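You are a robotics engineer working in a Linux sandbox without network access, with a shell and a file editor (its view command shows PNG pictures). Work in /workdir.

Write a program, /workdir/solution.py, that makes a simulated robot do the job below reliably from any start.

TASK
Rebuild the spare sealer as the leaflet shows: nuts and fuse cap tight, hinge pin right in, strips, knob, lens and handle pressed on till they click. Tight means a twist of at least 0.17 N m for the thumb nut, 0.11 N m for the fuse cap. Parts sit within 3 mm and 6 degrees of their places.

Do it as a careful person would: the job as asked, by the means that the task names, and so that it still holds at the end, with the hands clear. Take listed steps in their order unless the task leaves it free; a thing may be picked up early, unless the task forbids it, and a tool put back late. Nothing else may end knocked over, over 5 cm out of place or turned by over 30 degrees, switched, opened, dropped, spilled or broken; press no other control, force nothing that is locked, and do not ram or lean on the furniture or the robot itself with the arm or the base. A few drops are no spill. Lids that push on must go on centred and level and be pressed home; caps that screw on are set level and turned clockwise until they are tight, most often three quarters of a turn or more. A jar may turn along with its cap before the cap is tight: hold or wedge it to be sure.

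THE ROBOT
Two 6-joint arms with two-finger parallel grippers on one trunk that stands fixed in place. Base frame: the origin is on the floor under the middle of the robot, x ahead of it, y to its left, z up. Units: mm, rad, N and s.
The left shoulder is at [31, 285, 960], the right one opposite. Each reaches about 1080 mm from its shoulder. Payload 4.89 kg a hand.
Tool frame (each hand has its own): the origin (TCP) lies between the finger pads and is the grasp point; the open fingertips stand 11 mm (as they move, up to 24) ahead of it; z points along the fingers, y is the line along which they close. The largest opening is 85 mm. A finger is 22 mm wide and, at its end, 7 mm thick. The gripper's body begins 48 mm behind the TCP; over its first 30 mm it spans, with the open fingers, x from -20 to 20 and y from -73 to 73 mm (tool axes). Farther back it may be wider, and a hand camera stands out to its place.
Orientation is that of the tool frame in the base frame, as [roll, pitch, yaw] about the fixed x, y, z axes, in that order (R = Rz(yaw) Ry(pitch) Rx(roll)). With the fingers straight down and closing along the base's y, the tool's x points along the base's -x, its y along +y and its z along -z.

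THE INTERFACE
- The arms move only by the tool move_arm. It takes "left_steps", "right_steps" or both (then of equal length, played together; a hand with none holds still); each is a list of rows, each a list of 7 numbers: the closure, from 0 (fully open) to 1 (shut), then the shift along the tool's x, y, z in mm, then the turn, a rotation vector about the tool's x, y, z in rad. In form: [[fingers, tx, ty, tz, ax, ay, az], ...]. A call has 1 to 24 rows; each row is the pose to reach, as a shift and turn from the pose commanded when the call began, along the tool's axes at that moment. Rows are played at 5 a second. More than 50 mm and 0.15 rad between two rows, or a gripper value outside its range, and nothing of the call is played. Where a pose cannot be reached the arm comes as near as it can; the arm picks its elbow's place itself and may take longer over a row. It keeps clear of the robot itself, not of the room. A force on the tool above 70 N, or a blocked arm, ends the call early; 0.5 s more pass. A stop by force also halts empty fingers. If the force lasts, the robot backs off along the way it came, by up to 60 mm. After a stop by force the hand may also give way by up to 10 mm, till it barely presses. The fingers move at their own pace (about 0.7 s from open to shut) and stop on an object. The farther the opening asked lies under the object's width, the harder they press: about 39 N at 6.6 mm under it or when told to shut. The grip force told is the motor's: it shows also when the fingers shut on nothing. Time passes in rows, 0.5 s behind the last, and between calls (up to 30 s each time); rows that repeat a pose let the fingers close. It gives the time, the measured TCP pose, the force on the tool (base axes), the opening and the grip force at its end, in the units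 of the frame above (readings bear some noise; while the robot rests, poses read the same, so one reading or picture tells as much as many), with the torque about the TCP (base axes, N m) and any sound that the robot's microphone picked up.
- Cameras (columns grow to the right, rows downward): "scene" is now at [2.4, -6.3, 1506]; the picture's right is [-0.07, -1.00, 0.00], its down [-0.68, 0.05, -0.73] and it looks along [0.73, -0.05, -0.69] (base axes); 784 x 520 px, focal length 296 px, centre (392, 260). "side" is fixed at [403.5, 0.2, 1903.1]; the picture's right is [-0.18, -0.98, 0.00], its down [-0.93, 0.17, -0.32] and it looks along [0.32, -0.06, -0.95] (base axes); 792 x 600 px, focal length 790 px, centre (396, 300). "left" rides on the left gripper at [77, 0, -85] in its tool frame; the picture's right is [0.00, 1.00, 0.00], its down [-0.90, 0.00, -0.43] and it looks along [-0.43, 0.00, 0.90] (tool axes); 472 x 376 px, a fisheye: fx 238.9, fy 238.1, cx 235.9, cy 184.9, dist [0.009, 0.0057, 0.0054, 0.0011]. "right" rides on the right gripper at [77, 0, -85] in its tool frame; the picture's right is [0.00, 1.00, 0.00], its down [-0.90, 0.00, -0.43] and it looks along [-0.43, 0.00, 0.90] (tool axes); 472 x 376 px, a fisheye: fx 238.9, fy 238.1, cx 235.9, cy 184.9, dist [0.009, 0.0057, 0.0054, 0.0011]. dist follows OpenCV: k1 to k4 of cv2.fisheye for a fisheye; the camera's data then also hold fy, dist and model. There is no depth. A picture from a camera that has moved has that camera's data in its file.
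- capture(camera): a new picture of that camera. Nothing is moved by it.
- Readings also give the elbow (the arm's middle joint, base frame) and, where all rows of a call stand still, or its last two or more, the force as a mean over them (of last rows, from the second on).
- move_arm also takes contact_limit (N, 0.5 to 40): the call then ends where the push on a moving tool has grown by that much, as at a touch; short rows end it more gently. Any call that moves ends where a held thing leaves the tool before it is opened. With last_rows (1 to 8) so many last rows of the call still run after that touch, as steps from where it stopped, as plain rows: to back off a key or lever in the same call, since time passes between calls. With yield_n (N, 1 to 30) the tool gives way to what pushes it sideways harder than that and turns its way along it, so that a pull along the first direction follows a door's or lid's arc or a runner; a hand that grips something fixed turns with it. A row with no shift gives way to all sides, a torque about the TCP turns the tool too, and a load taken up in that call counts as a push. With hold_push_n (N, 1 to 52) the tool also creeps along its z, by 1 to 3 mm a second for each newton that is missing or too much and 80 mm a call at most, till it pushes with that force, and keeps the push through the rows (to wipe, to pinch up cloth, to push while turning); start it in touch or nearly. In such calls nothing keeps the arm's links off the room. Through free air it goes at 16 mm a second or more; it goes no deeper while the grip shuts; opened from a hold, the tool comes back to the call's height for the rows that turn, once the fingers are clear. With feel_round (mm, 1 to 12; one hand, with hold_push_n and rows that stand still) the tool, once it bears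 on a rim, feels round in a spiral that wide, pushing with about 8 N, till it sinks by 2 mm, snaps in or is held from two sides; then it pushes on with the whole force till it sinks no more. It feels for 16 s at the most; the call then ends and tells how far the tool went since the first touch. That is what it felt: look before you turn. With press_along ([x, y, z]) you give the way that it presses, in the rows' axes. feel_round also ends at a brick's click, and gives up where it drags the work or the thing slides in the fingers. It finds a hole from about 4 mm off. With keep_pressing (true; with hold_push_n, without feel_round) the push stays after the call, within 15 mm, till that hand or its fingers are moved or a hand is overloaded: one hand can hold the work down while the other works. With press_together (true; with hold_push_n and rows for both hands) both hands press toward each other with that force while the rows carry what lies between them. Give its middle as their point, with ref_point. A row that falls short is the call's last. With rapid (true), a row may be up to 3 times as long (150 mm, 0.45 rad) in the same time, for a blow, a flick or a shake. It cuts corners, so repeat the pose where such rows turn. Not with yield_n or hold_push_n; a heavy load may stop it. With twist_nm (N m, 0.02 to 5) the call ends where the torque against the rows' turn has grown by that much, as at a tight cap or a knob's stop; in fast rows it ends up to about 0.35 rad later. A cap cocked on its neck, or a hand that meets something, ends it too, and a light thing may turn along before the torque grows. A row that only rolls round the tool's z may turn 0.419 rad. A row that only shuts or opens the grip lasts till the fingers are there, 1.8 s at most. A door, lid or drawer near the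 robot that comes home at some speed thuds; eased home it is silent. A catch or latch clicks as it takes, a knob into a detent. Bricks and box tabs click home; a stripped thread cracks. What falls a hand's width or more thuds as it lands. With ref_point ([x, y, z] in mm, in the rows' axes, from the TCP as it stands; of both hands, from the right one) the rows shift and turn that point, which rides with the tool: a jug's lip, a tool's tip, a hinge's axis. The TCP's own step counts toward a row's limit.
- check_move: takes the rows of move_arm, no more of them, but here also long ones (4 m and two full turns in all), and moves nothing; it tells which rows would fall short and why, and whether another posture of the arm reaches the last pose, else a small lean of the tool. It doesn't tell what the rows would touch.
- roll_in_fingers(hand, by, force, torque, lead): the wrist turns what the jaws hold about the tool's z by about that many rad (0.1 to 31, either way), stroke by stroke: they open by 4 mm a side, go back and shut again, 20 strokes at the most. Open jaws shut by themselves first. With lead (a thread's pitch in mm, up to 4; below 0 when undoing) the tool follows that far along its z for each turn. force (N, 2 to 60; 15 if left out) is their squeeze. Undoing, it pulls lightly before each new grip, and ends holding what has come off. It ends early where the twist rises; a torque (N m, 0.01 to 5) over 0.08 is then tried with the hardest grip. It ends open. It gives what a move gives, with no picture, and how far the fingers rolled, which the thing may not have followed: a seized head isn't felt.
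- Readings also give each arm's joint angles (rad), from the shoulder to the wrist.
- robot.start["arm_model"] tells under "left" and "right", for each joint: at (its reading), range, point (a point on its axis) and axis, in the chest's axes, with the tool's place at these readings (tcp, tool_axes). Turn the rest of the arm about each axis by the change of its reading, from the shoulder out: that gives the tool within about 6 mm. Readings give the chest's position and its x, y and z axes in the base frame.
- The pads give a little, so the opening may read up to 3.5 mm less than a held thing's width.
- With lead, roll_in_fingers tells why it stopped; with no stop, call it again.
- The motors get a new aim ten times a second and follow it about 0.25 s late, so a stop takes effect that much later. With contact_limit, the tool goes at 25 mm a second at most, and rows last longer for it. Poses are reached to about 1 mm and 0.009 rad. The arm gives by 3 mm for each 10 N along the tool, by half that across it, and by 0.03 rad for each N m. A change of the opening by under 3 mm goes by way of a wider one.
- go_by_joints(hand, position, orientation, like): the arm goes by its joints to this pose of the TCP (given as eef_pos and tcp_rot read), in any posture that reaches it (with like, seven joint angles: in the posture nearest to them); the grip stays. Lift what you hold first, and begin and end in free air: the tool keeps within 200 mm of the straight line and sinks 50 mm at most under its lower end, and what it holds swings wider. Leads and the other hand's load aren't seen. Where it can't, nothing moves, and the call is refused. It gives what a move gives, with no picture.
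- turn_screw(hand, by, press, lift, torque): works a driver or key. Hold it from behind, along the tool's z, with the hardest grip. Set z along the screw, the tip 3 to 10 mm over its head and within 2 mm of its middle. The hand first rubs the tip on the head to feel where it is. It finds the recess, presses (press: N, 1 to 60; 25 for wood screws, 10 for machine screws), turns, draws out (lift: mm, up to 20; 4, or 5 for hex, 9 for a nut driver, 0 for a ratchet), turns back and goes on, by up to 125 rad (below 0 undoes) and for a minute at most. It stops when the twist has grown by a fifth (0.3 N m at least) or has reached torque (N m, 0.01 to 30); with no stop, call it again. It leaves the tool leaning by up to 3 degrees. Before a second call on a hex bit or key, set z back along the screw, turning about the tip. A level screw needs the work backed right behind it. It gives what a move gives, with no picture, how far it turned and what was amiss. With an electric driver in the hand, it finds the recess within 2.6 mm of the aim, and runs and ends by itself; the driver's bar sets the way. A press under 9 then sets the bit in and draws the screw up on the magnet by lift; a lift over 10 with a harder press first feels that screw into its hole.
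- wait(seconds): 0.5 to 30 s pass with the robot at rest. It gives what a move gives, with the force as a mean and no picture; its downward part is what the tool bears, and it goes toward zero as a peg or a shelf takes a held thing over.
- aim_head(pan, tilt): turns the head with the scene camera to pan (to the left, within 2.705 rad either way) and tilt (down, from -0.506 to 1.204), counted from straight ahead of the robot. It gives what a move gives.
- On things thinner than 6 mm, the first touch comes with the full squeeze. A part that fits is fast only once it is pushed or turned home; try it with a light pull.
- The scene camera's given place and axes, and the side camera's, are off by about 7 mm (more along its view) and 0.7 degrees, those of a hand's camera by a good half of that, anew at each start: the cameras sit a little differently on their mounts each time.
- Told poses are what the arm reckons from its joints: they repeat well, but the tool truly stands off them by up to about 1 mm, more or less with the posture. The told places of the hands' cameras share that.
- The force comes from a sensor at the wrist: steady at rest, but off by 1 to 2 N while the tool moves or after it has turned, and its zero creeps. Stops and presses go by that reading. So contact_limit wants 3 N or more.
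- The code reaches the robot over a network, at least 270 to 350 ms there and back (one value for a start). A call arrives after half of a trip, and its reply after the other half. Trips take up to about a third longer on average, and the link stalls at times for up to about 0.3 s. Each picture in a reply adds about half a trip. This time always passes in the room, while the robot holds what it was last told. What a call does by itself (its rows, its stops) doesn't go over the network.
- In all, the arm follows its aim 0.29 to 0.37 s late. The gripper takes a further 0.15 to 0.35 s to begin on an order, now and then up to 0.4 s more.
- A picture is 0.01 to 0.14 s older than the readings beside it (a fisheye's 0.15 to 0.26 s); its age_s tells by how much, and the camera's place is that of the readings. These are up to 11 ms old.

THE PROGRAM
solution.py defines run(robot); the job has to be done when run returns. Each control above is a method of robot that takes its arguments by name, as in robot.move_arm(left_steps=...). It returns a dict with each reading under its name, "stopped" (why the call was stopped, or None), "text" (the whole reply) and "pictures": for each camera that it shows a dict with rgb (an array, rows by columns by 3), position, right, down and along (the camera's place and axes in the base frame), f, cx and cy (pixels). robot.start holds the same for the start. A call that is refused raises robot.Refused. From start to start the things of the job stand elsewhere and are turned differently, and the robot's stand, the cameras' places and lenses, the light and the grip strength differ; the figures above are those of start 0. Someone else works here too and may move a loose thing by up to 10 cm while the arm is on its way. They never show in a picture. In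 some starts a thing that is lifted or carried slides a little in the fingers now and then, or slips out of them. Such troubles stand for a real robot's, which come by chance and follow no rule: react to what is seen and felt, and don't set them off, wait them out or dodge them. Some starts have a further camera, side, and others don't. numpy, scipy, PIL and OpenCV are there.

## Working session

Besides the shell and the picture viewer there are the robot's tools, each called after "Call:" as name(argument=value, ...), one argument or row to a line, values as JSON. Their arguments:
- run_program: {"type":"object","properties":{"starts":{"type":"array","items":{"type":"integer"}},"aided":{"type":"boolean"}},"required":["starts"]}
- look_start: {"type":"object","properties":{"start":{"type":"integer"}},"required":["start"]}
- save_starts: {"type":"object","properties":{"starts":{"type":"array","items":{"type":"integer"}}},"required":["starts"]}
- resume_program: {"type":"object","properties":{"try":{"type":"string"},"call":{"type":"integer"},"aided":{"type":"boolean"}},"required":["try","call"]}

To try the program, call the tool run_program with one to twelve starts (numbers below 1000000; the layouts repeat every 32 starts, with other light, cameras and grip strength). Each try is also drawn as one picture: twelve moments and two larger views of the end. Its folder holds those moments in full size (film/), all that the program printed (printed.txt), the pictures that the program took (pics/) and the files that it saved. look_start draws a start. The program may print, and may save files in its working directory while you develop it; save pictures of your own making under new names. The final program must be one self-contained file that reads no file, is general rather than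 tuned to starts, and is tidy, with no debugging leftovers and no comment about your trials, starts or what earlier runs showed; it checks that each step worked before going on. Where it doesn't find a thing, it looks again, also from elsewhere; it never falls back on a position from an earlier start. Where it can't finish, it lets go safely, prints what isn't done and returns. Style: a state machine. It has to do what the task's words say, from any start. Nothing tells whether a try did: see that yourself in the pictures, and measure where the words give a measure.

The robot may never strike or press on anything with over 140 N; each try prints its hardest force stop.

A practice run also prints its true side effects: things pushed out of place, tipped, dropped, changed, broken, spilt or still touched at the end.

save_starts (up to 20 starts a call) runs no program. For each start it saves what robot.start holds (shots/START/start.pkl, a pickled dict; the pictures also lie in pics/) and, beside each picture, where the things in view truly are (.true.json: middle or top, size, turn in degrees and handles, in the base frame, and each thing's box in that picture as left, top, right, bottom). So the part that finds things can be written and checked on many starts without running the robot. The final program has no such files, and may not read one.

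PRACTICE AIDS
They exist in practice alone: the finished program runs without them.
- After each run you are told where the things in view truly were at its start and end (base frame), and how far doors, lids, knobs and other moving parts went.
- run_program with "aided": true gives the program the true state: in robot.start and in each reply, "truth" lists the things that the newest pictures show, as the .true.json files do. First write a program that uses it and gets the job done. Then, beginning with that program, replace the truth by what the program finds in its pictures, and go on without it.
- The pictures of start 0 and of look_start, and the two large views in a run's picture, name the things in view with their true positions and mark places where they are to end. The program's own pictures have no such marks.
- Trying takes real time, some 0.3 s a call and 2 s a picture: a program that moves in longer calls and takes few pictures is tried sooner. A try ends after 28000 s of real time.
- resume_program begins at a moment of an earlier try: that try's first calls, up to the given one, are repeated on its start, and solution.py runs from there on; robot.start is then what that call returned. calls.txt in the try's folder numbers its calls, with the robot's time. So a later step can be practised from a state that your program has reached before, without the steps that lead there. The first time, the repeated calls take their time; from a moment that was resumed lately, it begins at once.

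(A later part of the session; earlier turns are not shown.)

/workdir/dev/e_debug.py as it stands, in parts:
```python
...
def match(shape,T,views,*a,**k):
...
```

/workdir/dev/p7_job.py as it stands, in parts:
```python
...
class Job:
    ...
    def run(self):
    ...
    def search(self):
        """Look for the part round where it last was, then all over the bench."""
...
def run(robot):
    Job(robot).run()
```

Call:
run_program(
  starts=[26,7,6,9,11,23,24,25,27,28,29,30],
  aided=true,
)

```text
start 26: the program ran to its end; ended at 2330 s after 941 calls; force stops 0; side effects: none; picture: runs/016_start26/film.png
truly, at the start (base frame, mm): ceramic bush middle [609.0, -24.0, 747.0], turned -125.0 degrees; ceramic bush middle [918.0, -222.0, 747.0], turned -157.0 degrees; insulating bar middle [979.0, -76.0, 747.0], turned 97.0 degrees; heating element middle [679.0, -7.0, 749.0], turned -89.0 degrees; glass cloth cover middle [827.0, 259.0, 749.0], turned 174.0 degrees; timer module middle [653.0, 272.0, 757.0], turned 17.0 degrees; cartridge fuse middle [614.0, -220.0, 759.0], turned -60.0 degrees; rubber buffer middle [941.0, -347.0, 761.0], turned 169.0 degrees; spare sealer arm middle [778.0, -69.0, 766.0], turned -88.0 degrees; hinge pin middle [734.0, -312.0, 746.0], turned -80.0 degrees; thumb nut middle [979.0, -251.0, 746.0], turned -41.0 degrees; thumb nut middle [859.0, -370.0, 746.0], turned -34.0 degrees; clamp strip middle [856.0, 323.0, 753.0], turned 0.0 degrees; clamp strip middle [918.0, 428.0, 753.0], turned 152.0 degrees; timer knob middle [694.0, -387.0, 749.0], turned 19.0 degrees; fuse cap middle [903.0, -478.0, 754.0], turned -112.0 degrees
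truly, at the end (base frame, mm): ceramic bush middle [893.0, -115.0, 797.0], turned -33.0 degrees; ceramic bush middle [893.0, 125.0, 797.0], turned -167.0 degrees; insulating bar middle [893.0, 4.0, 797.0], turned 90.0 degrees; heating element middle [894.0, 4.0, 807.0], turned -90.0 degrees; glass cloth cover middle [894.0, 5.0, 799.0], turned 90.0 degrees; timer module middle [651.0, 277.0, 757.0], turned 17.0 degrees; cartridge fuse middle [825.0, -11.0, 809.0], turned -40.0 degrees; rubber buffer middle [894.0, 166.0, 811.0], turned -141.0 degrees; spare sealer arm middle [778.0, -69.0, 766.0], turned -88.0 degrees; hinge pin middle [734.0, -312.0, 746.0], turned -80.0 degrees; thumb nut middle [893.0, 125.0, 822.0], turned -7.0 degrees; thumb nut middle [893.0, -115.0, 822.0], turned 38.0 degrees; clamp strip middle [870.0, 55.0, 812.0], turned -17.0 degrees; clamp strip middle [832.0, 39.0, 809.0], turned 110.0 degrees; timer knob middle [747.0, -395.0, 749.0], turned 19.0 degrees; fuse cap middle [825.0, -10.0, 823.0], turned -33.0 degrees

start 7: the program ran to its end; ended at 2309 s after 945 calls; force stops 0; side effects: none; picture: runs/016_start7/film.png
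truly, at the start (base frame, mm): ceramic bush middle [778.0, -210.0, 747.0], turned -156.0 degrees; ceramic bush middle [900.0, -145.0, 747.0], turned -56.0 degrees; insulating bar middle [749.0, 64.0, 758.0], turned 100.0 degrees; heating element middle [702.0, 190.0, 761.0], turned -90.0 degrees; glass cloth cover middle [842.0, 459.0, 749.0], turned -7.0 degrees; timer module middle [624.0, 488.0, 757.0], turned -52.0 degrees; cartridge fuse middle [600.0, -72.0, 759.0], turned -50.0 degrees; rubber buffer middle [631.0, -255.0, 761.0], turned 114.0 degrees; spare sealer arm middle [650.0, 188.0, 776.0], turned -90.0 degrees; hinge pin middle [664.0, -217.0, 746.0], turned -104.0 degrees; thumb nut middle [811.0, -60.0, 746.0], turned -16.0 degrees; thumb nut middle [778.0, -161.0, 746.0], turned -86.0 degrees; clamp strip middle [834.0, 555.0, 753.0], turned -21.0 degrees; clamp strip middle [928.0, 626.0, 753.0], turned 170.0 degrees; timer knob middle [838.0, -326.0, 749.0], turned 43.0 degrees; fuse cap middle [934.0, -228.0, 754.0], turned 147.0 degrees
truly, at the end (base frame, mm): ceramic bush middle [893.0, 85.0, 797.0], turned 171.0 degrees; ceramic bush middle [893.0, 324.0, 797.0], turned 55.0 degrees; insulating bar middle [893.0, 204.0, 797.0], turned 90.0 degrees; heating element middle [893.0, 204.0, 807.0], turned -90.0 degrees; glass cloth cover middle [893.0, 204.0, 799.0], turned -90.0 degrees; timer module middle [825.0, 289.0, 807.0], turned -90.0 degrees; cartridge fuse middle [825.0, 189.0, 809.0], turned -30.0 degrees; rubber buffer middle [894.0, 365.0, 811.0], turned -158.0 degrees; spare sealer arm middle [893.0, 198.0, 834.0], turned -90.0 degrees; hinge pin middle [888.0, 30.0, 829.0], turned -90.0 degrees; thumb nut middle [893.0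, 325.0, 822.0], turned 24.0 degrees; thumb nut middle [893.0, 85.0, 822.0], turned -117.0 degrees; clamp strip middle [872.0, 205.0, 805.0], turned -90.0 degrees; clamp strip middle [914.0, 205.0, 805.0], turned 90.0 degrees; timer knob middle [828.0, 289.0, 825.0], turned 123.0 degrees; fuse cap middle [825.0, 190.0, 823.0], turned -152.0 degrees

start 6: the program ran to its end; ended at 2374 s after 916 calls; force stops 0; side effects: none; picture: runs/016_start6/film.png
truly, at the start (base frame, mm): ceramic bush middle [837.0, -371.0, 747.0], turned -144.0 degrees; ceramic bush middle [877.0, -332.0, 747.0], turned 91.0 degrees; insulating bar middle [990.0, 99.0, 747.0], turned 91.0 degrees; heating element middle [719.0, -8.0, 761.0], turned -90.0 degrees; glass cloth cover middle [901.0, 246.0, 749.0], turned 20.0 degrees; timer module middle [620.0, 265.0, 757.0], turned 19.0 degrees; cartridge fuse middle [628.0, -228.0, 759.0], turned 15.0 degrees; rubber buffer middle [974.0, -138.0, 761.0], turned 71.0 degrees; spare sealer arm middle [650.0, -12.0, 776.0], turned -90.0 degrees; hinge pin middle [683.0, -306.0, 753.0], turned 58.0 degrees; thumb nut middle [890.0, -294.0, 746.0], turned -89.0 degrees; thumb nut middle [743.0, -258.0, 746.0], turned -78.0 degrees; clamp strip middle [830.0, 328.0, 753.0], turned -1.0 degrees; clamp strip middle [924.0, 397.0, 753.0], turned 12.0 degrees; timer knob middle [836.0, -441.0, 749.0], turned -5.0 degrees; fuse cap middle [823.0, -253.0, 754.0], turned 144.0 degrees
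truly, at the end (base frame, mm): ceramic bush middle [893.0, 124.0, 797.0], turned -70.0 degrees; ceramic bush middle [894.0, -115.0, 797.0], turned 141.0 degrees; insulating bar middle [893.0, 4.0, 797.0], turned 90.0 degrees; heating element middle [893.0, 4.0, 807.0], turned -90.0 degrees; glass cloth cover middle [946.0, 197.0, 754.0], turned -34.0 degrees; timer module middle [825.0, 89.0, 807.0], turned -90.0 degrees; cartridge fuse middle [825.0, -10.0, 809.0], turned 55.0 degrees; rubber buffer middle [893.0, 166.0, 811.0], turned 61.0 degrees; spare sealer arm middle [852.0, -3.0, 826.0], turned -92.0 degrees; hinge pin middle [683.0, -306.0, 753.0], turned 58.0 degrees; thumb nut middle [893.0, 125.0, 822.0], turned -59.0 degrees; thumb nut middle [893.0, -115.0, 822.0], turned -13.0 degrees; clamp strip middle [872.0, 5.0, 805.0], turned -90.0 degrees; clamp strip middle [914.0, 5.0, 805.0], turned 90.0 degrees; timer knob middle [827.0, 89.0, 825.0], turned 66.0 degrees; fuse cap middle [825.0, -10.0, 823.0], turned 144.0 degrees

start 9: the program ran to its end; ended at 2305 s after 1098 calls; force stops 0; side effects: none; picture: runs/016_start9/film.png
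truly, at the start (base frame, mm): ceramic bush middle [832.0, -510.0, 747.0], turned -95.0 degrees; ceramic bush middle [754.0, -632.0, 747.0], turned -76.0 degrees; insulating bar middle [696.0, -391.0, 747.0], turned -132.0 degrees; heating element middle [645.0, -372.0, 761.0], turned -134.0 degrees; glass cloth cover middle [897.0, -255.0, 749.0], turned -53.0 degrees; timer module middle [959.0, -411.0, 757.0], turned 95.0 degrees; cartridge fuse middle [453.0, -577.0, 759.0], turned -60.0 degrees; rubber buffer middle [405.0, -494.0, 761.0], turned -139.0 degrees; spare sealer arm middle [593.0, -326.0, 776.0], turned -135.0 degrees; hinge pin middle [482.0, -646.0, 746.0], turned 128.0 degrees; thumb nut middle [593.0, -627.0, 746.0], turned 84.0 degrees; thumb nut middle [577.0, -700.0, 746.0], turned -122.0 degrees; clamp strip middle [976.0, -224.0, 753.0], turned -49.0 degrees; clamp strip middle [1046.0, -177.0, 753.0], turned 133.0 degrees; timer knob middle [400.0, -657.0, 749.0], turned -90.0 degrees; fuse cap middle [539.0, -745.0, 754.0], turned -4.0 degrees
truly, at the end (base frame, mm): ceramic bush middle [691.0, -571.0, 797.0], turned -5.0 degrees; ceramic bush middle [861.0, -402.0, 797.0], turned 21.0 degrees; insulating bar middle [777.0, -486.0, 797.0], turned -135.0 degrees; heating element middle [650.0, -376.0, 761.0], turned -134.0 degrees; glass cloth cover middle [776.0, -487.0, 799.0], turned 45.0 degrees; timer module middle [789.0, -377.0, 808.0], turned -135.0 degrees; cartridge fuse middle [719.0, -449.0, 809.0], turned -30.0 degrees; rubber buffer middle [890.0, -372.0, 811.0], turned -79.0 degrees; spare sealer arm middle [593.0, -326.0, 776.0], turned -135.0 degrees; hinge pin middle [482.0, -646.0, 746.0], turned 128.0 degrees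; thumb nut middle [861.0, -402.0, 822.0], turned 32.0 degrees; thumb nut middle [692.0, -571.0, 822.0], turned -52.0 degrees; clamp strip middle [794.0, -417.0, 801.0], turned 36.0 degrees; clamp strip middle [791.0, -501.0, 805.0], turned -135.0 degrees; timer knob middle [400.0, -657.0, 749.0], turned -90.0 degrees; fuse cap middle [539.0, -745.0, 754.0], turned -4.0 degrees

start 11: the program ran to its end; ended at 2310 s after 974 calls; force stops 0; side effects: spare pin on the floor; picture: runs/016_start11/film.png
truly, at the start (base frame, mm): ceramic bush middle [945.0, 122.0, 747.0], turned -17.0 degrees; ceramic bush middle [849.0, 240.0, 747.0], turned 119.0 degrees; insulating bar middle [504.0, 544.0, 753.0], turned 134.0 degrees; heating element middle [610.0, 383.0, 761.0], turned -45.0 degrees; glass cloth cover middle [516.0, 677.0, 749.0], turned 40.0 degrees; timer module middle [479.0, 875.0, 757.0], turned -110.0 degrees; cartridge fuse middle [903.0, 237.0, 759.0], turned 66.0 degrees; rubber buffer middle [796.0, 270.0, 761.0], turned -111.0 degrees; spare sealer arm middle [574.0, 345.0, 776.0], turned -45.0 degrees; hinge pin middle [773.0, 118.0, 746.0], turned 137.0 degrees; thumb nut middle [892.0, 302.0, 746.0], turned -151.0 degrees; thumb nut middle [947.0, 285.0, 746.0], turned -117.0 degrees; clamp strip middle [476.0, 732.0, 753.0], turned 47.0 degrees; clamp strip middle [395.0, 769.0, 753.0], turned -134.0 degrees; timer knob middle [953.0, 229.0, 749.0], turned 145.0 degrees; fuse cap middle [1013.0, 238.0, 754.0], turned 130.0 degrees
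truly, at the end (base frame, mm): ceramic bush middle [818.0, 444.0, 797.0], turned -47.0 degrees; ceramic bush middle [649.0, 614.0, 797.0], turned 78.0 degrees; insulating bar middle [734.0, 529.0, 797.0], turned 135.0 degrees; heating element middle [652.0, 434.0, 743.0], turned -43.0 degrees; glass cloth cover middle [735.0, 529.0, 799.0], turned -45.0 degrees; timer module middle [626.0, 541.0, 807.0], turned -45.0 degrees; cartridge fuse middle [697.0, 470.0, 809.0], turned 86.0 degrees; rubber buffer middle [621.0, 643.0, 811.0], turned -119.0 degrees; spare sealer arm middle [739.0, 525.0, 834.0], turned -45.0 degrees; hinge pin middle [560.0, 313.0, 6.0], turned -29.0 degrees; thumb nut middle [649.0, 614.0, 822.0], turned -122.0 degrees; thumb nut middle [819.0, 444.0, 822.0], turned -127.0 degrees; clamp strip middle [719.0, 514.0, 805.0], turned -45.0 degrees; clamp strip middle [749.0, 544.0, 805.0], turned 135.0 degrees; timer knob middle [628.0, 543.0, 825.0], turned 135.0 degrees; fuse cap middle [697.0, 470.0, 823.0], turned 139.0 degrees

start 23: the program ran to its end; ended at 2496 s after 866 calls; force stops 0; side effects: none; picture: runs/016_start23/film.png
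truly, at the start (base frame, mm): ceramic bush middle [737.0, -308.0, 747.0], turned -179.0 degrees; ceramic bush middle [739.0, -347.0, 747.0], turned -112.0 degrees; insulating bar middle [764.0, -137.0, 747.0], turned 93.0 degrees; heating element middle [714.0, 23.0, 761.0], turned -94.0 degrees; glass cloth cover middle [899.0, 235.0, 749.0], turned -11.0 degrees; timer module middle [697.0, 459.0, 757.0], turned 21.0 degrees; cartridge fuse middle [752.0, -273.0, 759.0], turned -42.0 degrees; rubber buffer middle [974.0, -89.0, 761.0], turned -66.0 degrees; spare sealer arm middle [650.0, -12.0, 776.0], turned -90.0 degrees; hinge pin middle [841.0, -359.0, 746.0], turned -66.0 degrees; thumb nut middle [892.0, -279.0, 746.0], turned -103.0 degrees; thumb nut middle [979.0, -336.0, 746.0], turned 90.0 degrees; clamp strip middle [945.0, 313.0, 753.0], turned -3.0 degrees; clamp strip middle [1009.0, 436.0, 753.0], turned -26.0 degrees; timer knob middle [912.0, -447.0, 749.0], turned 54.0 degrees; fuse cap middle [918.0, -343.0, 754.0], turned 25.0 degrees
truly, at the end (base frame, mm):

start 24: the program ran to its end; ended at 2307 s after 1029 calls; force stops 0; side effects: none; picture: runs/016_start24/film.png
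truly, at the start (base frame, mm): ceramic bush middle [714.0, -285.0, 747.0], turned 86.0 degrees; ceramic bush middle [953.0, -286.0, 747.0], turned 27.0 degrees; insulating bar middle [770.0, -45.0, 747.0], turned -91.0 degrees; heating element middle [697.0, -12.0, 757.0], turned -83.0 degrees; glass cloth cover middle [859.0, 240.0, 749.0], turned 7.0 degrees; timer module middle [659.0, 287.0, 757.0], turned 100.0 degrees; cartridge fuse middle [753.0, -280.0, 759.0], turned -178.0 degrees; rubber buffer middle [882.0, -341.0, 761.0], turned 123.0 degrees; spare sealer arm middle [819.0, -433.0, 766.0], turned 179.0 degrees; hinge pin middle [632.0, -347.0, 746.0], turned -50.0 degrees; thumb nut middle [812.0, -254.0, 746.0], turned 35.0 degrees; thumb nut middle [760.0, -332.0, 746.0], turned 158.0 degrees; clamp strip middle [870.0, 353.0, 753.0], turned -2.0 degrees; clamp strip middle [742.0, 465.0, 753.0], turned -8.0 degrees; timer knob middle [713.0, -383.0, 749.0], turned 35.0 degrees; fuse cap middle [865.0, -275.0, 754.0], turned -90.0 degrees
truly, at the end (base frame, mm): ceramic bush middle [893.0, -115.0, 797.0], turned 176.0 degrees; ceramic bush middle [893.0, 125.0, 797.0], turned 84.0 degrees; insulating bar middle [894.0, 5.0, 797.0], turned 90.0 degrees; heating element middle [893.0, 6.0, 807.0], turned 90.0 degrees; glass cloth cover middle [893.0, 5.0, 799.0], turned 90.0 degrees; timer module middle [659.0, 287.0, 757.0], turned 100.0 degrees; cartridge fuse middle [753.0, -280.0, 759.0], turned -178.0 degrees; rubber buffer middle [893.0, 166.0, 811.0], turned 173.0 degrees; spare sealer arm middle [819.0, -433.0, 766.0], turned 179.0 degrees; hinge pin middle [632.0, -347.0, 746.0], turned -50.0 degrees; thumb nut middle [893.0, -115.0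, 822.0], turned 53.0 degrees; thumb nut middle [893.0, 125.0, 822.0], turned -172.0 degrees; clamp strip middle [914.0, 5.0, 805.0], turned -90.0 degrees; clamp strip middle [839.0, 279.0, 753.0], turned -114.0 degrees; timer knob middle [713.0, -383.0, 749.0], turned 35.0 degrees; fuse cap middle [865.0, -275.0, 754.0], turned -90.0 degrees

start 25: the program ran to its end; ended at 2333 s after 997 calls; force stops 0; side effects: none; picture: runs/016_start25/film.png
truly, at the start (base frame, mm): ceramic bush middle [922.0, -436.0, 747.0], turned 149.0 degrees; ceramic bush middle [967.0, -202.0, 747.0], turned -20.0 degrees; insulating bar middle [864.0, 144.0, 748.0], turned 4.0 degrees; heating element middle [702.0, -160.0, 761.0], turned -90.0 degrees; glass cloth cover middle [903.0, 112.0, 749.0], turned -169.0 degrees; timer module middle [724.0, 224.0, 757.0], turned 132.0 degrees; cartridge fuse middle [749.0, -476.0, 759.0], turned -164.0 degrees; rubber buffer middle [964.0, -108.0, 761.0], turned -51.0 degrees; spare sealer arm middle [650.0, -162.0, 776.0], turned -90.0 degrees; hinge pin middle [687.0, -565.0, 746.0], turned -180.0 degrees; thumb nut middle [802.0, -450.0, 746.0], turned -84.0 degrees; thumb nut middle [869.0, -397.0, 746.0], turned 77.0 degrees; clamp strip middle [953.0, 222.0, 753.0], turned 14.0 degrees; clamp strip middle [812.0, 301.0, 753.0], turned -9.0 degrees; timer knob middle [860.0, -632.0, 749.0], turned 135.0 degrees; fuse cap middle [896.0, -552.0, 754.0], turned -53.0 degrees
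truly, at the end (base frame, mm): ceramic bush middle [892.0, -25.0, 797.0], turned -122.0 degrees; ceramic bush middle [893.0, -266.0, 797.0], turned -115.0 degrees; insulating bar middle [892.0, -145.0, 797.0], turned 90.0 degrees; heating element middle [892.0, -146.0, 807.0], turned -90.0 degrees; glass cloth cover middle [881.0, 106.0, 749.0], turned -164.0 degrees; timer module middle [826.0, -60.0, 807.0], turned -90.0 degrees; cartridge fuse middle [826.0, -160.0, 809.0], turned -134.0 degrees; rubber buffer middle [893.0, 15.0, 811.0], turned -1.0 degrees; spare sealer arm middle [715.0, -160.0, 784.0], turned -90.0 degrees; hinge pin middle [687.0, -565.0, 746.0], turned -180.0 degrees; thumb nut middle [893.0, -25.0, 822.0], turned -46.0 degrees; thumb nut middle [893.0, -265.0, 822.0], turned -163.0 degrees; clamp strip middle [872.0, -145.0, 805.0], turned -90.0 degrees; clamp strip middle [914.0, -145.0, 805.0], turned -90.0 degrees; timer knob middle [828.0, -60.0, 825.0], turned 175.0 degrees; fuse cap middle [825.0, -160.0, 823.0], turned -33.0 degrees

start 27: the program ran to its end; ended at 2604 s after 954 calls; force stops 0; side effects: none; picture: runs/016_start27/film.png
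truly, at the start (base frame, mm): ceramic bush middle [744.0, -257.0, 747.0], turned -94.0 degrees; ceramic bush middle [858.0, -280.0, 747.0], turned -16.0 degrees; insulating bar middle [740.0, -10.0, 765.0], turned -90.0 degrees; heating element middle [702.0, -10.0, 761.0], turned -90.0 degrees; glass cloth cover middle [835.0, 240.0, 749.0], turned 3.0 degrees; timer module middle [697.0, 405.0, 757.0], turned 117.0 degrees; cartridge fuse middle [628.0, -290.0, 759.0], turned 14.0 degrees; rubber buffer middle [948.0, -213.0, 761.0], turned 67.0 degrees; spare sealer arm middle [650.0, -12.0, 776.0], turned -90.0 degrees; hinge pin middle [671.0, -413.0, 746.0], turned -78.0 degrees; thumb nut middle [898.0, -248.0, 746.0], turned -93.0 degrees; thumb nut middle [939.0, -342.0, 746.0], turned 43.0 degrees; clamp strip middle [755.0, 329.0, 753.0], turned 5.0 degrees; clamp strip middle [971.0, 448.0, 753.0], turned 79.0 degrees; timer knob middle [795.0, -408.0, 749.0], turned -11.0 degrees; fuse cap middle [850.0, -513.0, 754.0], turned -2.0 degrees
truly, at the end (base frame, mm): ceramic bush middle [893.0, 124.0, 797.0], turned -144.0 degrees; ceramic bush middle [893.0, -116.0, 797.0], turned 70.0 degrees; insulating bar middle [893.0, 4.0, 797.0], turned -90.0 degrees; heating element middle [894.0, 5.0, 807.0], turned -90.0 degrees; glass cloth cover middle [894.0, 4.0, 799.0], turned -90.0 degrees; timer module middle [826.0, 90.0, 807.0], turned -90.0 degrees; cartridge fuse middle [825.0, -10.0, 809.0], turned 33.0 degrees; rubber buffer middle [892.0, 166.0, 811.0], turned 18.0 degrees; spare sealer arm middle [859.0, -3.0, 821.0], turned -95.0 degrees; hinge pin middle [671.0, -413.0, 746.0], turned -78.0 degrees; thumb nut middle [893.0, 125.0,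 822.0], turned -128.0 degrees; thumb nut middle [893.0, -115.0, 822.0], turned 103.0 degrees; clamp strip middle [812.0, 333.0, 747.0], turned 30.0 degrees; clamp strip middle [872.0, 5.0, 805.0], turned 90.0 degrees; timer knob middle [828.0, 90.0, 825.0], turned 59.0 degrees; fuse cap middle [825.0, -10.0, 823.0], turned 30.0 degrees

start 28: the program ran to its end; ended at 2581 s after 880 calls; force stops 0; side effects: none; picture: runs/016_start28/film.png
truly, at the start (base frame, mm): ceramic bush middle [730.0, -544.0, 747.0], turned 140.0 degrees; ceramic bush middle [766.0, -232.0, 747.0], turned -145.0 degrees; insulating bar middle [740.0, -160.0, 765.0], turned -90.0 degrees; heating element middle [702.0, -160.0, 761.0], turned -90.0 degrees; glass cloth cover middle [864.0, 105.0, 749.0], turned 8.0 degrees; timer module middle [765.0, 6.0, 757.0], turned -89.0 degrees; cartridge fuse middle [787.0, -478.0, 759.0], turned 73.0 degrees; rubber buffer middle [988.0, -273.0, 761.0], turned 78.0 degrees; spare sealer arm middle [650.0, -161.0, 776.0], turned -90.0 degrees; hinge pin middle [619.0, -453.0, 746.0], turned 167.0 degrees; thumb nut middle [906.0, -420.0, 746.0], turned -34.0 degrees; thumb nut middle [880.0, -498.0, 746.0], turned -60.0 degrees; clamp strip middle [824.0, 218.0, 753.0], turned -2.0 degrees; clamp strip middle [797.0, 305.0, 753.0], turned -8.0 degrees; timer knob middle [829.0, -589.0, 749.0], turned 26.0 degrees; fuse cap middle [860.0, -656.0, 754.0], turned 166.0 degrees
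truly, at the end (base frame, mm): ceramic bush middle [892.0, -25.0, 797.0], turned -121.0 degrees; ceramic bush middle [893.0, -265.0, 797.0], turned 124.0 degrees; insulating bar middle [893.0, -145.0, 797.0], turned -90.0 degrees; heating element middle [894.0, -145.0, 807.0], turned -90.0 degrees; glass cloth cover middle [894.0, -146.0, 799.0], turned 90.0 degrees; timer module middle [825.0, -59.0, 807.0], turned -90.0 degrees; cartridge fuse middle [824.0, -160.0, 809.0], turned 108.0 degrees; rubber buffer middle [893.0, 17.0, 811.0], turned 148.0 degrees; spare sealer arm middle [771.0, -157.0, 759.0], turned -89.0 degrees; hinge pin middle [619.0, -453.0, 746.0], turned 167.0 degrees; thumb nut middle [893.0, -25.0, 822.0], turned 28.0 degrees; thumb nut middle [893.0, -265.0, 822.0], turned 13.0 degrees; clamp strip middle [872.0, -145.0, 805.0], turned 90.0 degrees; clamp strip middle [914.0, -145.0, 805.0], turned 90.0 degrees; timer knob middle [827.0, -59.0, 825.0], turned 66.0 degrees; fuse cap middle [825.0, -160.0, 823.0], turned -165.0 degrees

start 29: the program ran to its end; ended at 2152 s after 844 calls; force stops 0; side effects: none; picture: runs/016_start29/film.png
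truly, at the start (base frame, mm): ceramic bush middle [629.0, -500.0, 747.0], turned 145.0 degrees; ceramic bush middle [1005.0, -503.0, 747.0], turned -165.0 degrees; insulating bar middle [740.0, -110.0, 765.0], turned -90.0 degrees; heating element middle [702.0, -110.0, 761.0], turned -90.0 degrees; glass cloth cover middle [849.0, 160.0, 749.0], turned 0.0 degrees; timer module middle [687.0, 165.0, 757.0], turned -9.0 degrees; cartridge fuse middle [644.0, -388.0, 759.0], turned -55.0 degrees; rubber buffer middle [781.0, -160.0, 761.0], turned 142.0 degrees; spare sealer arm middle [650.0, -111.0, 776.0], turned -90.0 degrees; hinge pin middle [679.0, -440.0, 757.0], turned -90.0 degrees; thumb nut middle [767.0, -343.0, 746.0], turned 141.0 degrees; thumb nut middle [880.0, -452.0, 746.0], turned -99.0 degrees; clamp strip middle [866.0, 233.0, 753.0], turned -4.0 degrees; clamp strip middle [931.0, 304.0, 753.0], turned 155.0 degrees; timer knob middle [789.0, -546.0, 749.0], turned -27.0 degrees; fuse cap middle [869.0, -564.0, 754.0], turned 173.0 degrees
truly, at the end (base frame, mm): ceramic bush middle [892.0, 25.0, 797.0], turned -76.0 degrees; insulating bar middle [893.0, -96.0, 797.0], turned -90.0 degrees; heating element middle [892.0, -96.0, 807.0], turned -90.0 degrees; glass cloth cover middle [893.0, -95.0, 799.0], turned -91.0 degrees; timer module middle [864.0, -1.0, 815.0], turned -93.0 degrees; cartridge fuse middle [825.0, -110.0, 809.0], turned -35.0 degrees; rubber buffer middle [893.0, 66.0, 811.0], turned 75.0 degrees; spare sealer arm middle [808.0, 150.0, 755.0], turned 180.0 degrees; hinge pin middle [752.0, -349.0, 746.0], turned -82.0 degrees; thumb nut middle [893.0, 25.0, 822.0], turned 161.0 degrees; thumb nut middle [893.0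, -215.0, 822.0], turned -27.0 degrees; clamp strip middle [1003.0, -99.0, 747.0], turned 114.0 degrees; clamp strip middle [872.0, -95.0, 805.0], turned 90.0 degrees; timer knob middle [882.0, -2.0, 816.0], turned -4.0 degrees; fuse cap middle [825.0, -110.0, 822.0], turned 17.0 degrees; lamp lens middle [825.0, -175.0, 798.0], turned 101.0 degrees

start 30: the program ran to its end; ended at 2378 s after 846 calls; force stops 0; side effects: none; picture: runs/016_start30/film.png
truly, at the start (base frame, mm): ceramic bush middle [672.0, -412.0, 747.0], turned -90.0 degrees; ceramic bush middle [775.0, -167.0, 747.0], turned 2.0 degrees; insulating bar middle [740.0, -10.0, 765.0], turned -90.0 degrees; heating element middle [702.0, -10.0, 761.0], turned -90.0 degrees; glass cloth cover middle [786.0, 239.0, 749.0], turned 0.0 degrees; timer module middle [652.0, 243.0, 757.0], turned 52.0 degrees; cartridge fuse middle [719.0, -275.0, 759.0], turned -84.0 degrees; rubber buffer middle [757.0, -419.0, 761.0], turned 33.0 degrees; spare sealer arm middle [650.0, -12.0, 776.0], turned -90.0 degrees; hinge pin middle [674.0, -304.0, 749.0], turned -66.0 degrees; thumb nut middle [892.0, -307.0, 746.0], turned -92.0 degrees; thumb nut middle [839.0, -321.0, 746.0], turned -23.0 degrees; clamp strip middle [942.0, 354.0, 753.0], turned -14.0 degrees; clamp strip middle [860.0, 424.0, 753.0], turned 15.0 degrees; timer knob middle [769.0, -363.0, 749.0], turned 48.0 degrees; fuse cap middle [864.0, -411.0, 754.0], turned -11.0 degrees
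truly, at the end (base frame, mm): ceramic bush middle [893.0, 125.0, 797.0], turned -19.0 degrees; ceramic bush middle [892.0, -115.0, 797.0], turned 83.0 degrees; insulating bar middle [893.0, 5.0, 797.0], turned -90.0 degrees; heating element middle [892.0, 4.0, 807.0], turned -90.0 degrees; glass cloth cover middle [893.0, 5.0, 799.0], turned -90.0 degrees; timer module middle [825.0, 89.0, 807.0], turned -89.0 degrees; cartridge fuse middle [826.0, -11.0, 809.0], turned -64.0 degrees; rubber buffer middle [893.0, 166.0, 811.0], turned 77.0 degrees; spare sealer arm middle [872.0, 6.0, 834.0], turned -85.0 degrees; hinge pin middle [674.0, -304.0, 749.0], turned -66.0 degrees; thumb nut middle [893.0, -115.0, 822.0], turned -32.0 degrees; thumb nut middle [893.0, 125.0, 822.0], turned 8.0 degrees; clamp strip middle [914.0, 5.0, 805.0], turned 90.0 degrees; clamp strip middle [872.0, 5.0, 805.0], turned -90.0 degrees; timer knob middle [828.0, 89.0, 825.0], turned 118.0 degrees; fuse cap middle [825.0, -10.0, 823.0], turned -16.0 degrees
```

```bash
cd /workdir; cat > dev/sd.py <<'E'
"""drop outcomes: sd.py RUN KIND_REGEX [width]"""
import sys,subprocess,re
o=subprocess.run(['python3','/workdir/dev/sm.py',sys.argv[1],'','5000'],capture_output=True,text=True).stdout
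rows=[]
for l in o.split('\n'):
    if l.startswith('--'): run=l.split()[1].split('start')[1]
    elif re.match(r'\d',l) and re.search(sys.argv[2],l.split()[1]) and '!' in l:
        ok='GAVE' not in l and 'TIME' not in l and 'UNFIN' not in l
        l=re.sub(r' (o-?\d+|feel|snap|set_d|C\d\S+)','',l)
        for a,b in (('!is hard to get at','!hard'),('!is not to be seen','!unseen'),('!fingers did not get it','!miss'),('!fingers met something on way down','!met'),('!did not go in','!notin'),('!is not in its place','!place'),('NONE drag !hard','NO'),('!fingertips did not come down where they ','!tips'),('F- F- !unseen','UNSEEN'),(' !drop',''),('!is no longer where was','!gone'),('!did not come down on table','!table')): l=l.replace(a,b)
        l=re.sub(r'!\w+ hand was held up: (stopped in row \d+ ?)?','!held ',l)
        rows.append((int(l.split()[0]),ok,f'{run}: '+l.split(' ',1)[1]))
for i,ok,l in sorted(rows): print('+' if ok else '-',l[:int(sys.argv[3]) if len(sys.argv)>3 else 200])
E
python3 dev/sd.py '016*' . 170
```

```text
- 28: bar #50 r1 F(z59 t0/57 e2) press !could not be pressed home F(z59 t0/59 e2) press !could not be pressed home F(z59 t0/59 e2) !GAVE UP
+ 11: bar #50 l1 F(z7 t0/90 e1) l2
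+ 23: bar #50 r6 F(z56 t0/180 e2) l3
+ 24: bar #50 r7 F(z7 t0/0 e1) l14p7 drag F(z7 t0/0 e1) NONE drag F(z6 t3/0 e1) l6
+ 25: bar #50 r5 F(z7 t0/90 e1) r6p7
+ 26: bar #50 r14p7>r2 drag F(z7 t0/0 e1) l8 F(z7 t0/180 e1) l12 drag F(z7 t0) l3
+ 27: bar #50 l1 F(z57 t0/0 e1) press
+ 29: bar #50 r1 moved:None F(z26 t2/0 e1) r1
+ 30: bar #50 l1 moved:None F(z7 t0/90 e2) l5
+ 6: bar #50 l7 F(z7 t0/90 e1) l12 drag F(z7 t0/90 e1) l7
+ 7: bar #51 l1 F(z56 t0/0 e0) l2
+ 9: bar #50 r3 F(z57 t1/33 e2) press
+ 6: bush #129 r3 !gone F(z7 t0/0 e1) r3
+ 9: bush #98 r1 !gone F(z7 t0/0 e2) r1
- 11: element #129 l0 F(z3 t180/180 e1) NO F(z3 t180/180 e1) NO F(z3 t180/180 e1) !GAVE UP
- 23: element #140 l1 F(z52 t180) NO F(z52 t180) NO F(z52 t180) !GAVE UP
- 28: element #159 r1 F(z71 t9/14 e1) press !could not be pressed home F(z71 t0/4 e2) press !could not be pressed home F(z70 t11/11 e2) !GAVE UP
- 9: element #148 r0 F(z3 t0/0 e1) r4w18>r0 r0 !miss F(z21 t1/0 e1) r1 !miss !GAVE UP
+ 24: element #180 l1 F(z42 t16/16 e1) l1 !place press
+ 25: element #141 r1 F(z21 t0/0 e1) r1
+ 26: element #186 l2w18>l1 F(z9 t0) l2w18>l1 l1 l1
+ 27: element #132 l1 F(z4 t1/0 e1) r4w18>l1 l1 SLIP !held  F(z21 t1/0 e1) l1
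+ 29: element #158 r1 moved:None F(z77 t8/7 e1) r2
+ 30: element #143 l1 moved:None F(z3 t0/0 e1) r4w18>l1 l1 !place press
+ 6: element #180 l1 F(z3 t0/0 e1) r3w18>l1 l1 !place press
+ 7: element #138 l1 F(z66 t0/0 e1) press
+ 27: nut #224 r1 SLIP !held F(z6 t0/0 e2) r2
- 25: cover #217 r3 UNSEEN UNSEEN UNSEEN UNSEEN UNSEEN !GAVE UP
- 6: cover #294 l3 F(z74 t25/155 e31) l3 !miss F(z75 t25/155 e33) l5 !miss UNSEEN !GAVE UP
+ 11: cover #220 l2 F(z85 t31/32 e1) l4
+ 23: cover #281 l3 F(z8 t0) l3
+ 24: cover #280 l3 F(z85 t18/18 e0) l3
+ 26: cover #280 l3 F(z8 t0/0 e1) l3
+ 27: cover #280 l3 F(z8 t0/0 e1) l5
+ 28: cover #264 r3 F(z67 t0/0 e2) r4 !place press !place press
+ 29: cover #238 r3 F(z84 t18/18 e1) r2
+ 30: cover #258 l3 F(z8 t0/0 e2) l3 !met F(z8 t0/0 e2) l3
+ 7: cover #211 l2 F(z72 t10/10 e1) l3
+ 9: cover #247 r2 F(z84 t16/17 e1) r2
- 26: strip #328 l4 F(z72 t106/105 e1) r7w8^>l4>l4 !met F(z71 t107/105 e1) l7w8^>r4>l4 !met F(z72 t107/105 e1) !GAVE UP
- 27: strip #330 l4 F(z6 t103/90 e2) NONE drag F(z6 t103/90 e2) NONE drag F(z6 t103/90 e2) NONE drag F(z6 t103/90 e2) NONE drag F(z6 t103/90 e2) !GAVE UP
+ 11: strip #273 l1 F(z6 t103/90 e1) l6w8>r8w8^>l4 r8w8^>l4 hand
+ 23: strip #329 l4 F(z14 t0) l4
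+ 24: strip #334 l4 F(z6 t103/103 e1) l8w8^>r4>l4 hand l4
+ 25: strip #701 l0>r1 F(z14 t0/0 e1) l0>r1 r1 !gone F(z14 t0/0 e0) r2
+ 28: strip #353 l0>r1 F(z14 t0/0 e2) l0>r1 r1
+ 29: strip #298 l0>r2 F(z14 t0/0 e0) r4
+ 30: strip #326 l4 F(z6 t103/103 e2) NONE drag F(z6 t103/103 e2) l6w8>r8w8^>l3>l4 r8w8^>l3>l4 hand H(-2,3,-1d) l4
+ 6: strip #481 l3 F(z6 t103/90 e1) l10w8p7^>r4>l3 hand l3
+ 7: strip #264 l1 F(z14 t0/0 e1) l1
+ 9: strip #300 r7 F(z14 t0/0 e1) r1
- 24: strip #413 l2 UNSEEN UNSEEN UNSEEN UNSEEN UNSEEN !GAVE UP
- 26: strip #403 l2 F- F(z68 t139/142 e2) r15w8p4^>l5 drag !hard F- F(z68 t139/142 e1) r15w8p4^>l5 drag !hard F- F(z68 t139/142 e2) !GAVE UP
- 9: strip #355 r3 UNSEEN UNSEEN UNSEEN UNSEEN UNSEEN !GAVE UP
+ 11: strip #371 l1 F(z14 t0/0 e1) l1
+ 23: strip #383 l2 F(z6 t103) l8w8^>r5 hand
+ 25: strip #794 l5 F(z14 t0/0 e1) l5
+ 27: strip #549 l2 F(z56 t103/90 e2) r10w8p7^>l5 hand
+ 28: strip #416 l0>r2 F(z14 t0/0 e2) r5
+ 29: strip #355 l4 F(z14 t0/0 e0) l4
+ 30: strip #457 l2 moved:None F(z63 t0/0 e2) l2
+ 6: strip #585 l1 F(z66 t0/0 e2) press
+ 7: strip #318 l1 l1 F(z13 t0/0 e1) l1
- 24: buffer #1012 r2 !TIME
- 26: module #765 NONE drag !tips F(z18 t0/0 e0) NONE drag !tips F(z18 t0/0 e1) NONE drag !tips F(z18 t0/0 e1) !GAVE UP
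- 9: module #960 r1 !notin !notin r1 !notin !notin r2 !notin !notin r0>r0 r0 !notin !TIME
+ 7: module #405 l0 !gone F(z18 t0/0 e2) l0
+ 23: cap #516 r0 !gone F(z14 t0) r0
- 26: knob #857 NONE drag F(z9 t0/0 e1) NONE drag F(z9 t0/0 e1) NONE drag F(z9 t0/0 e1) NONE drag F(z9 t0/0 e1) !TIME
- 23: arm #563 r1 F- F(z99 t108) l11w18>l7w18^>r4>r1 drag UNSEEN UNSEEN !TIME
- 25: arm #942 r0 F(z44 t17/0 e2) !TIME
- 27: arm #747 r1 UNSEEN UNSEEN !TIME
- 28: arm #562 r0 UNSEEN UNSEEN UNSEEN !TIME
- 29: arm #512 r1 F(z36 t17/0 e102) r1 pop !notin !notin H(11,15,25d) r2 !gone F(z15 t90/90 e2) r4w18>l7w18^>r4 !GAVE UP
- 30: arm #608 l1 F(z96 t9/74 e11) r2 !miss UNSEEN UNSEEN !TIME
- 6: arm #730 r1 UNSEEN UNSEEN !TIME
+ 11: arm #519 l0 F(z98 t1/1 e1) l0
+ 7: arm #487 l0 F(z90 t115/116 e2) l9w18^>r4>l1 hand l1 H(0,2,0d)
- 11: pin #573 l2w8>l1 F- F(z27 t173/67 e839) l4w8>l8w8>l1 !miss F(z25 t172/67 e837) l5w8>l8w8>l1 !miss F(z19 t171/67 e830) !GAVE UP
- 11: pin #798 l4w8>l8w8>l1 !gone F(z27 t173/67 e838) l4w8>l8w8>l1 !miss F(z25 t172/67 e837) l4w8>l8w8>l1 !miss F(z23 t172/67 e833) !GAVE UP
- 29: pin #639 r2 F(z81 t3/69 e321) r4 !miss F(z25 t173/69 e207) r5w8>r8w8>r1 !miss F(z23 t172/69 e206) !GAVE UP
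- 7: pin #708 press !GAVE UP
- 7: pin #781 press !GAVE UP
- 7: pin #856 press !GAVE UP
- 7: pin #929 press !GAVE UP
+ 7: pin #594 r1 F(z6 t85/16 e2) r1 press
- 11: handle #906 press !could not be pressed home F(z120 t1) press !could not be pressed home F(z120 t1) l0 pop H(0,-0,4d) !TIME
- 29: handle #736 l1 F(z10 t180) l5^>r5w21>r5w21^>l5 hand r5w21^>l5 hand SLIP !held F(z16 t0) l2 press !could not be pressed home !UNFINISHED
- 7: handle #934 press !could not be pressed home !TIME
+ 11: handle #748 l1 F(z10 t0) l0
+ 7: handle #656 l0 F(z10 t0) l0
+ 7: handle #713 press !could not be pressed home F(z120 t2) press !could not be pressed home F(z120 t2) l1 pop
+ 7: handle #786 press !could not be pressed home F(z119 t0) press !could not be pressed home F(z120 t2) l1 pop
+ 7: handle #861 press !could not be pressed home F(z120 t2) press !could not be pressed home F(z120 t2) l1
```

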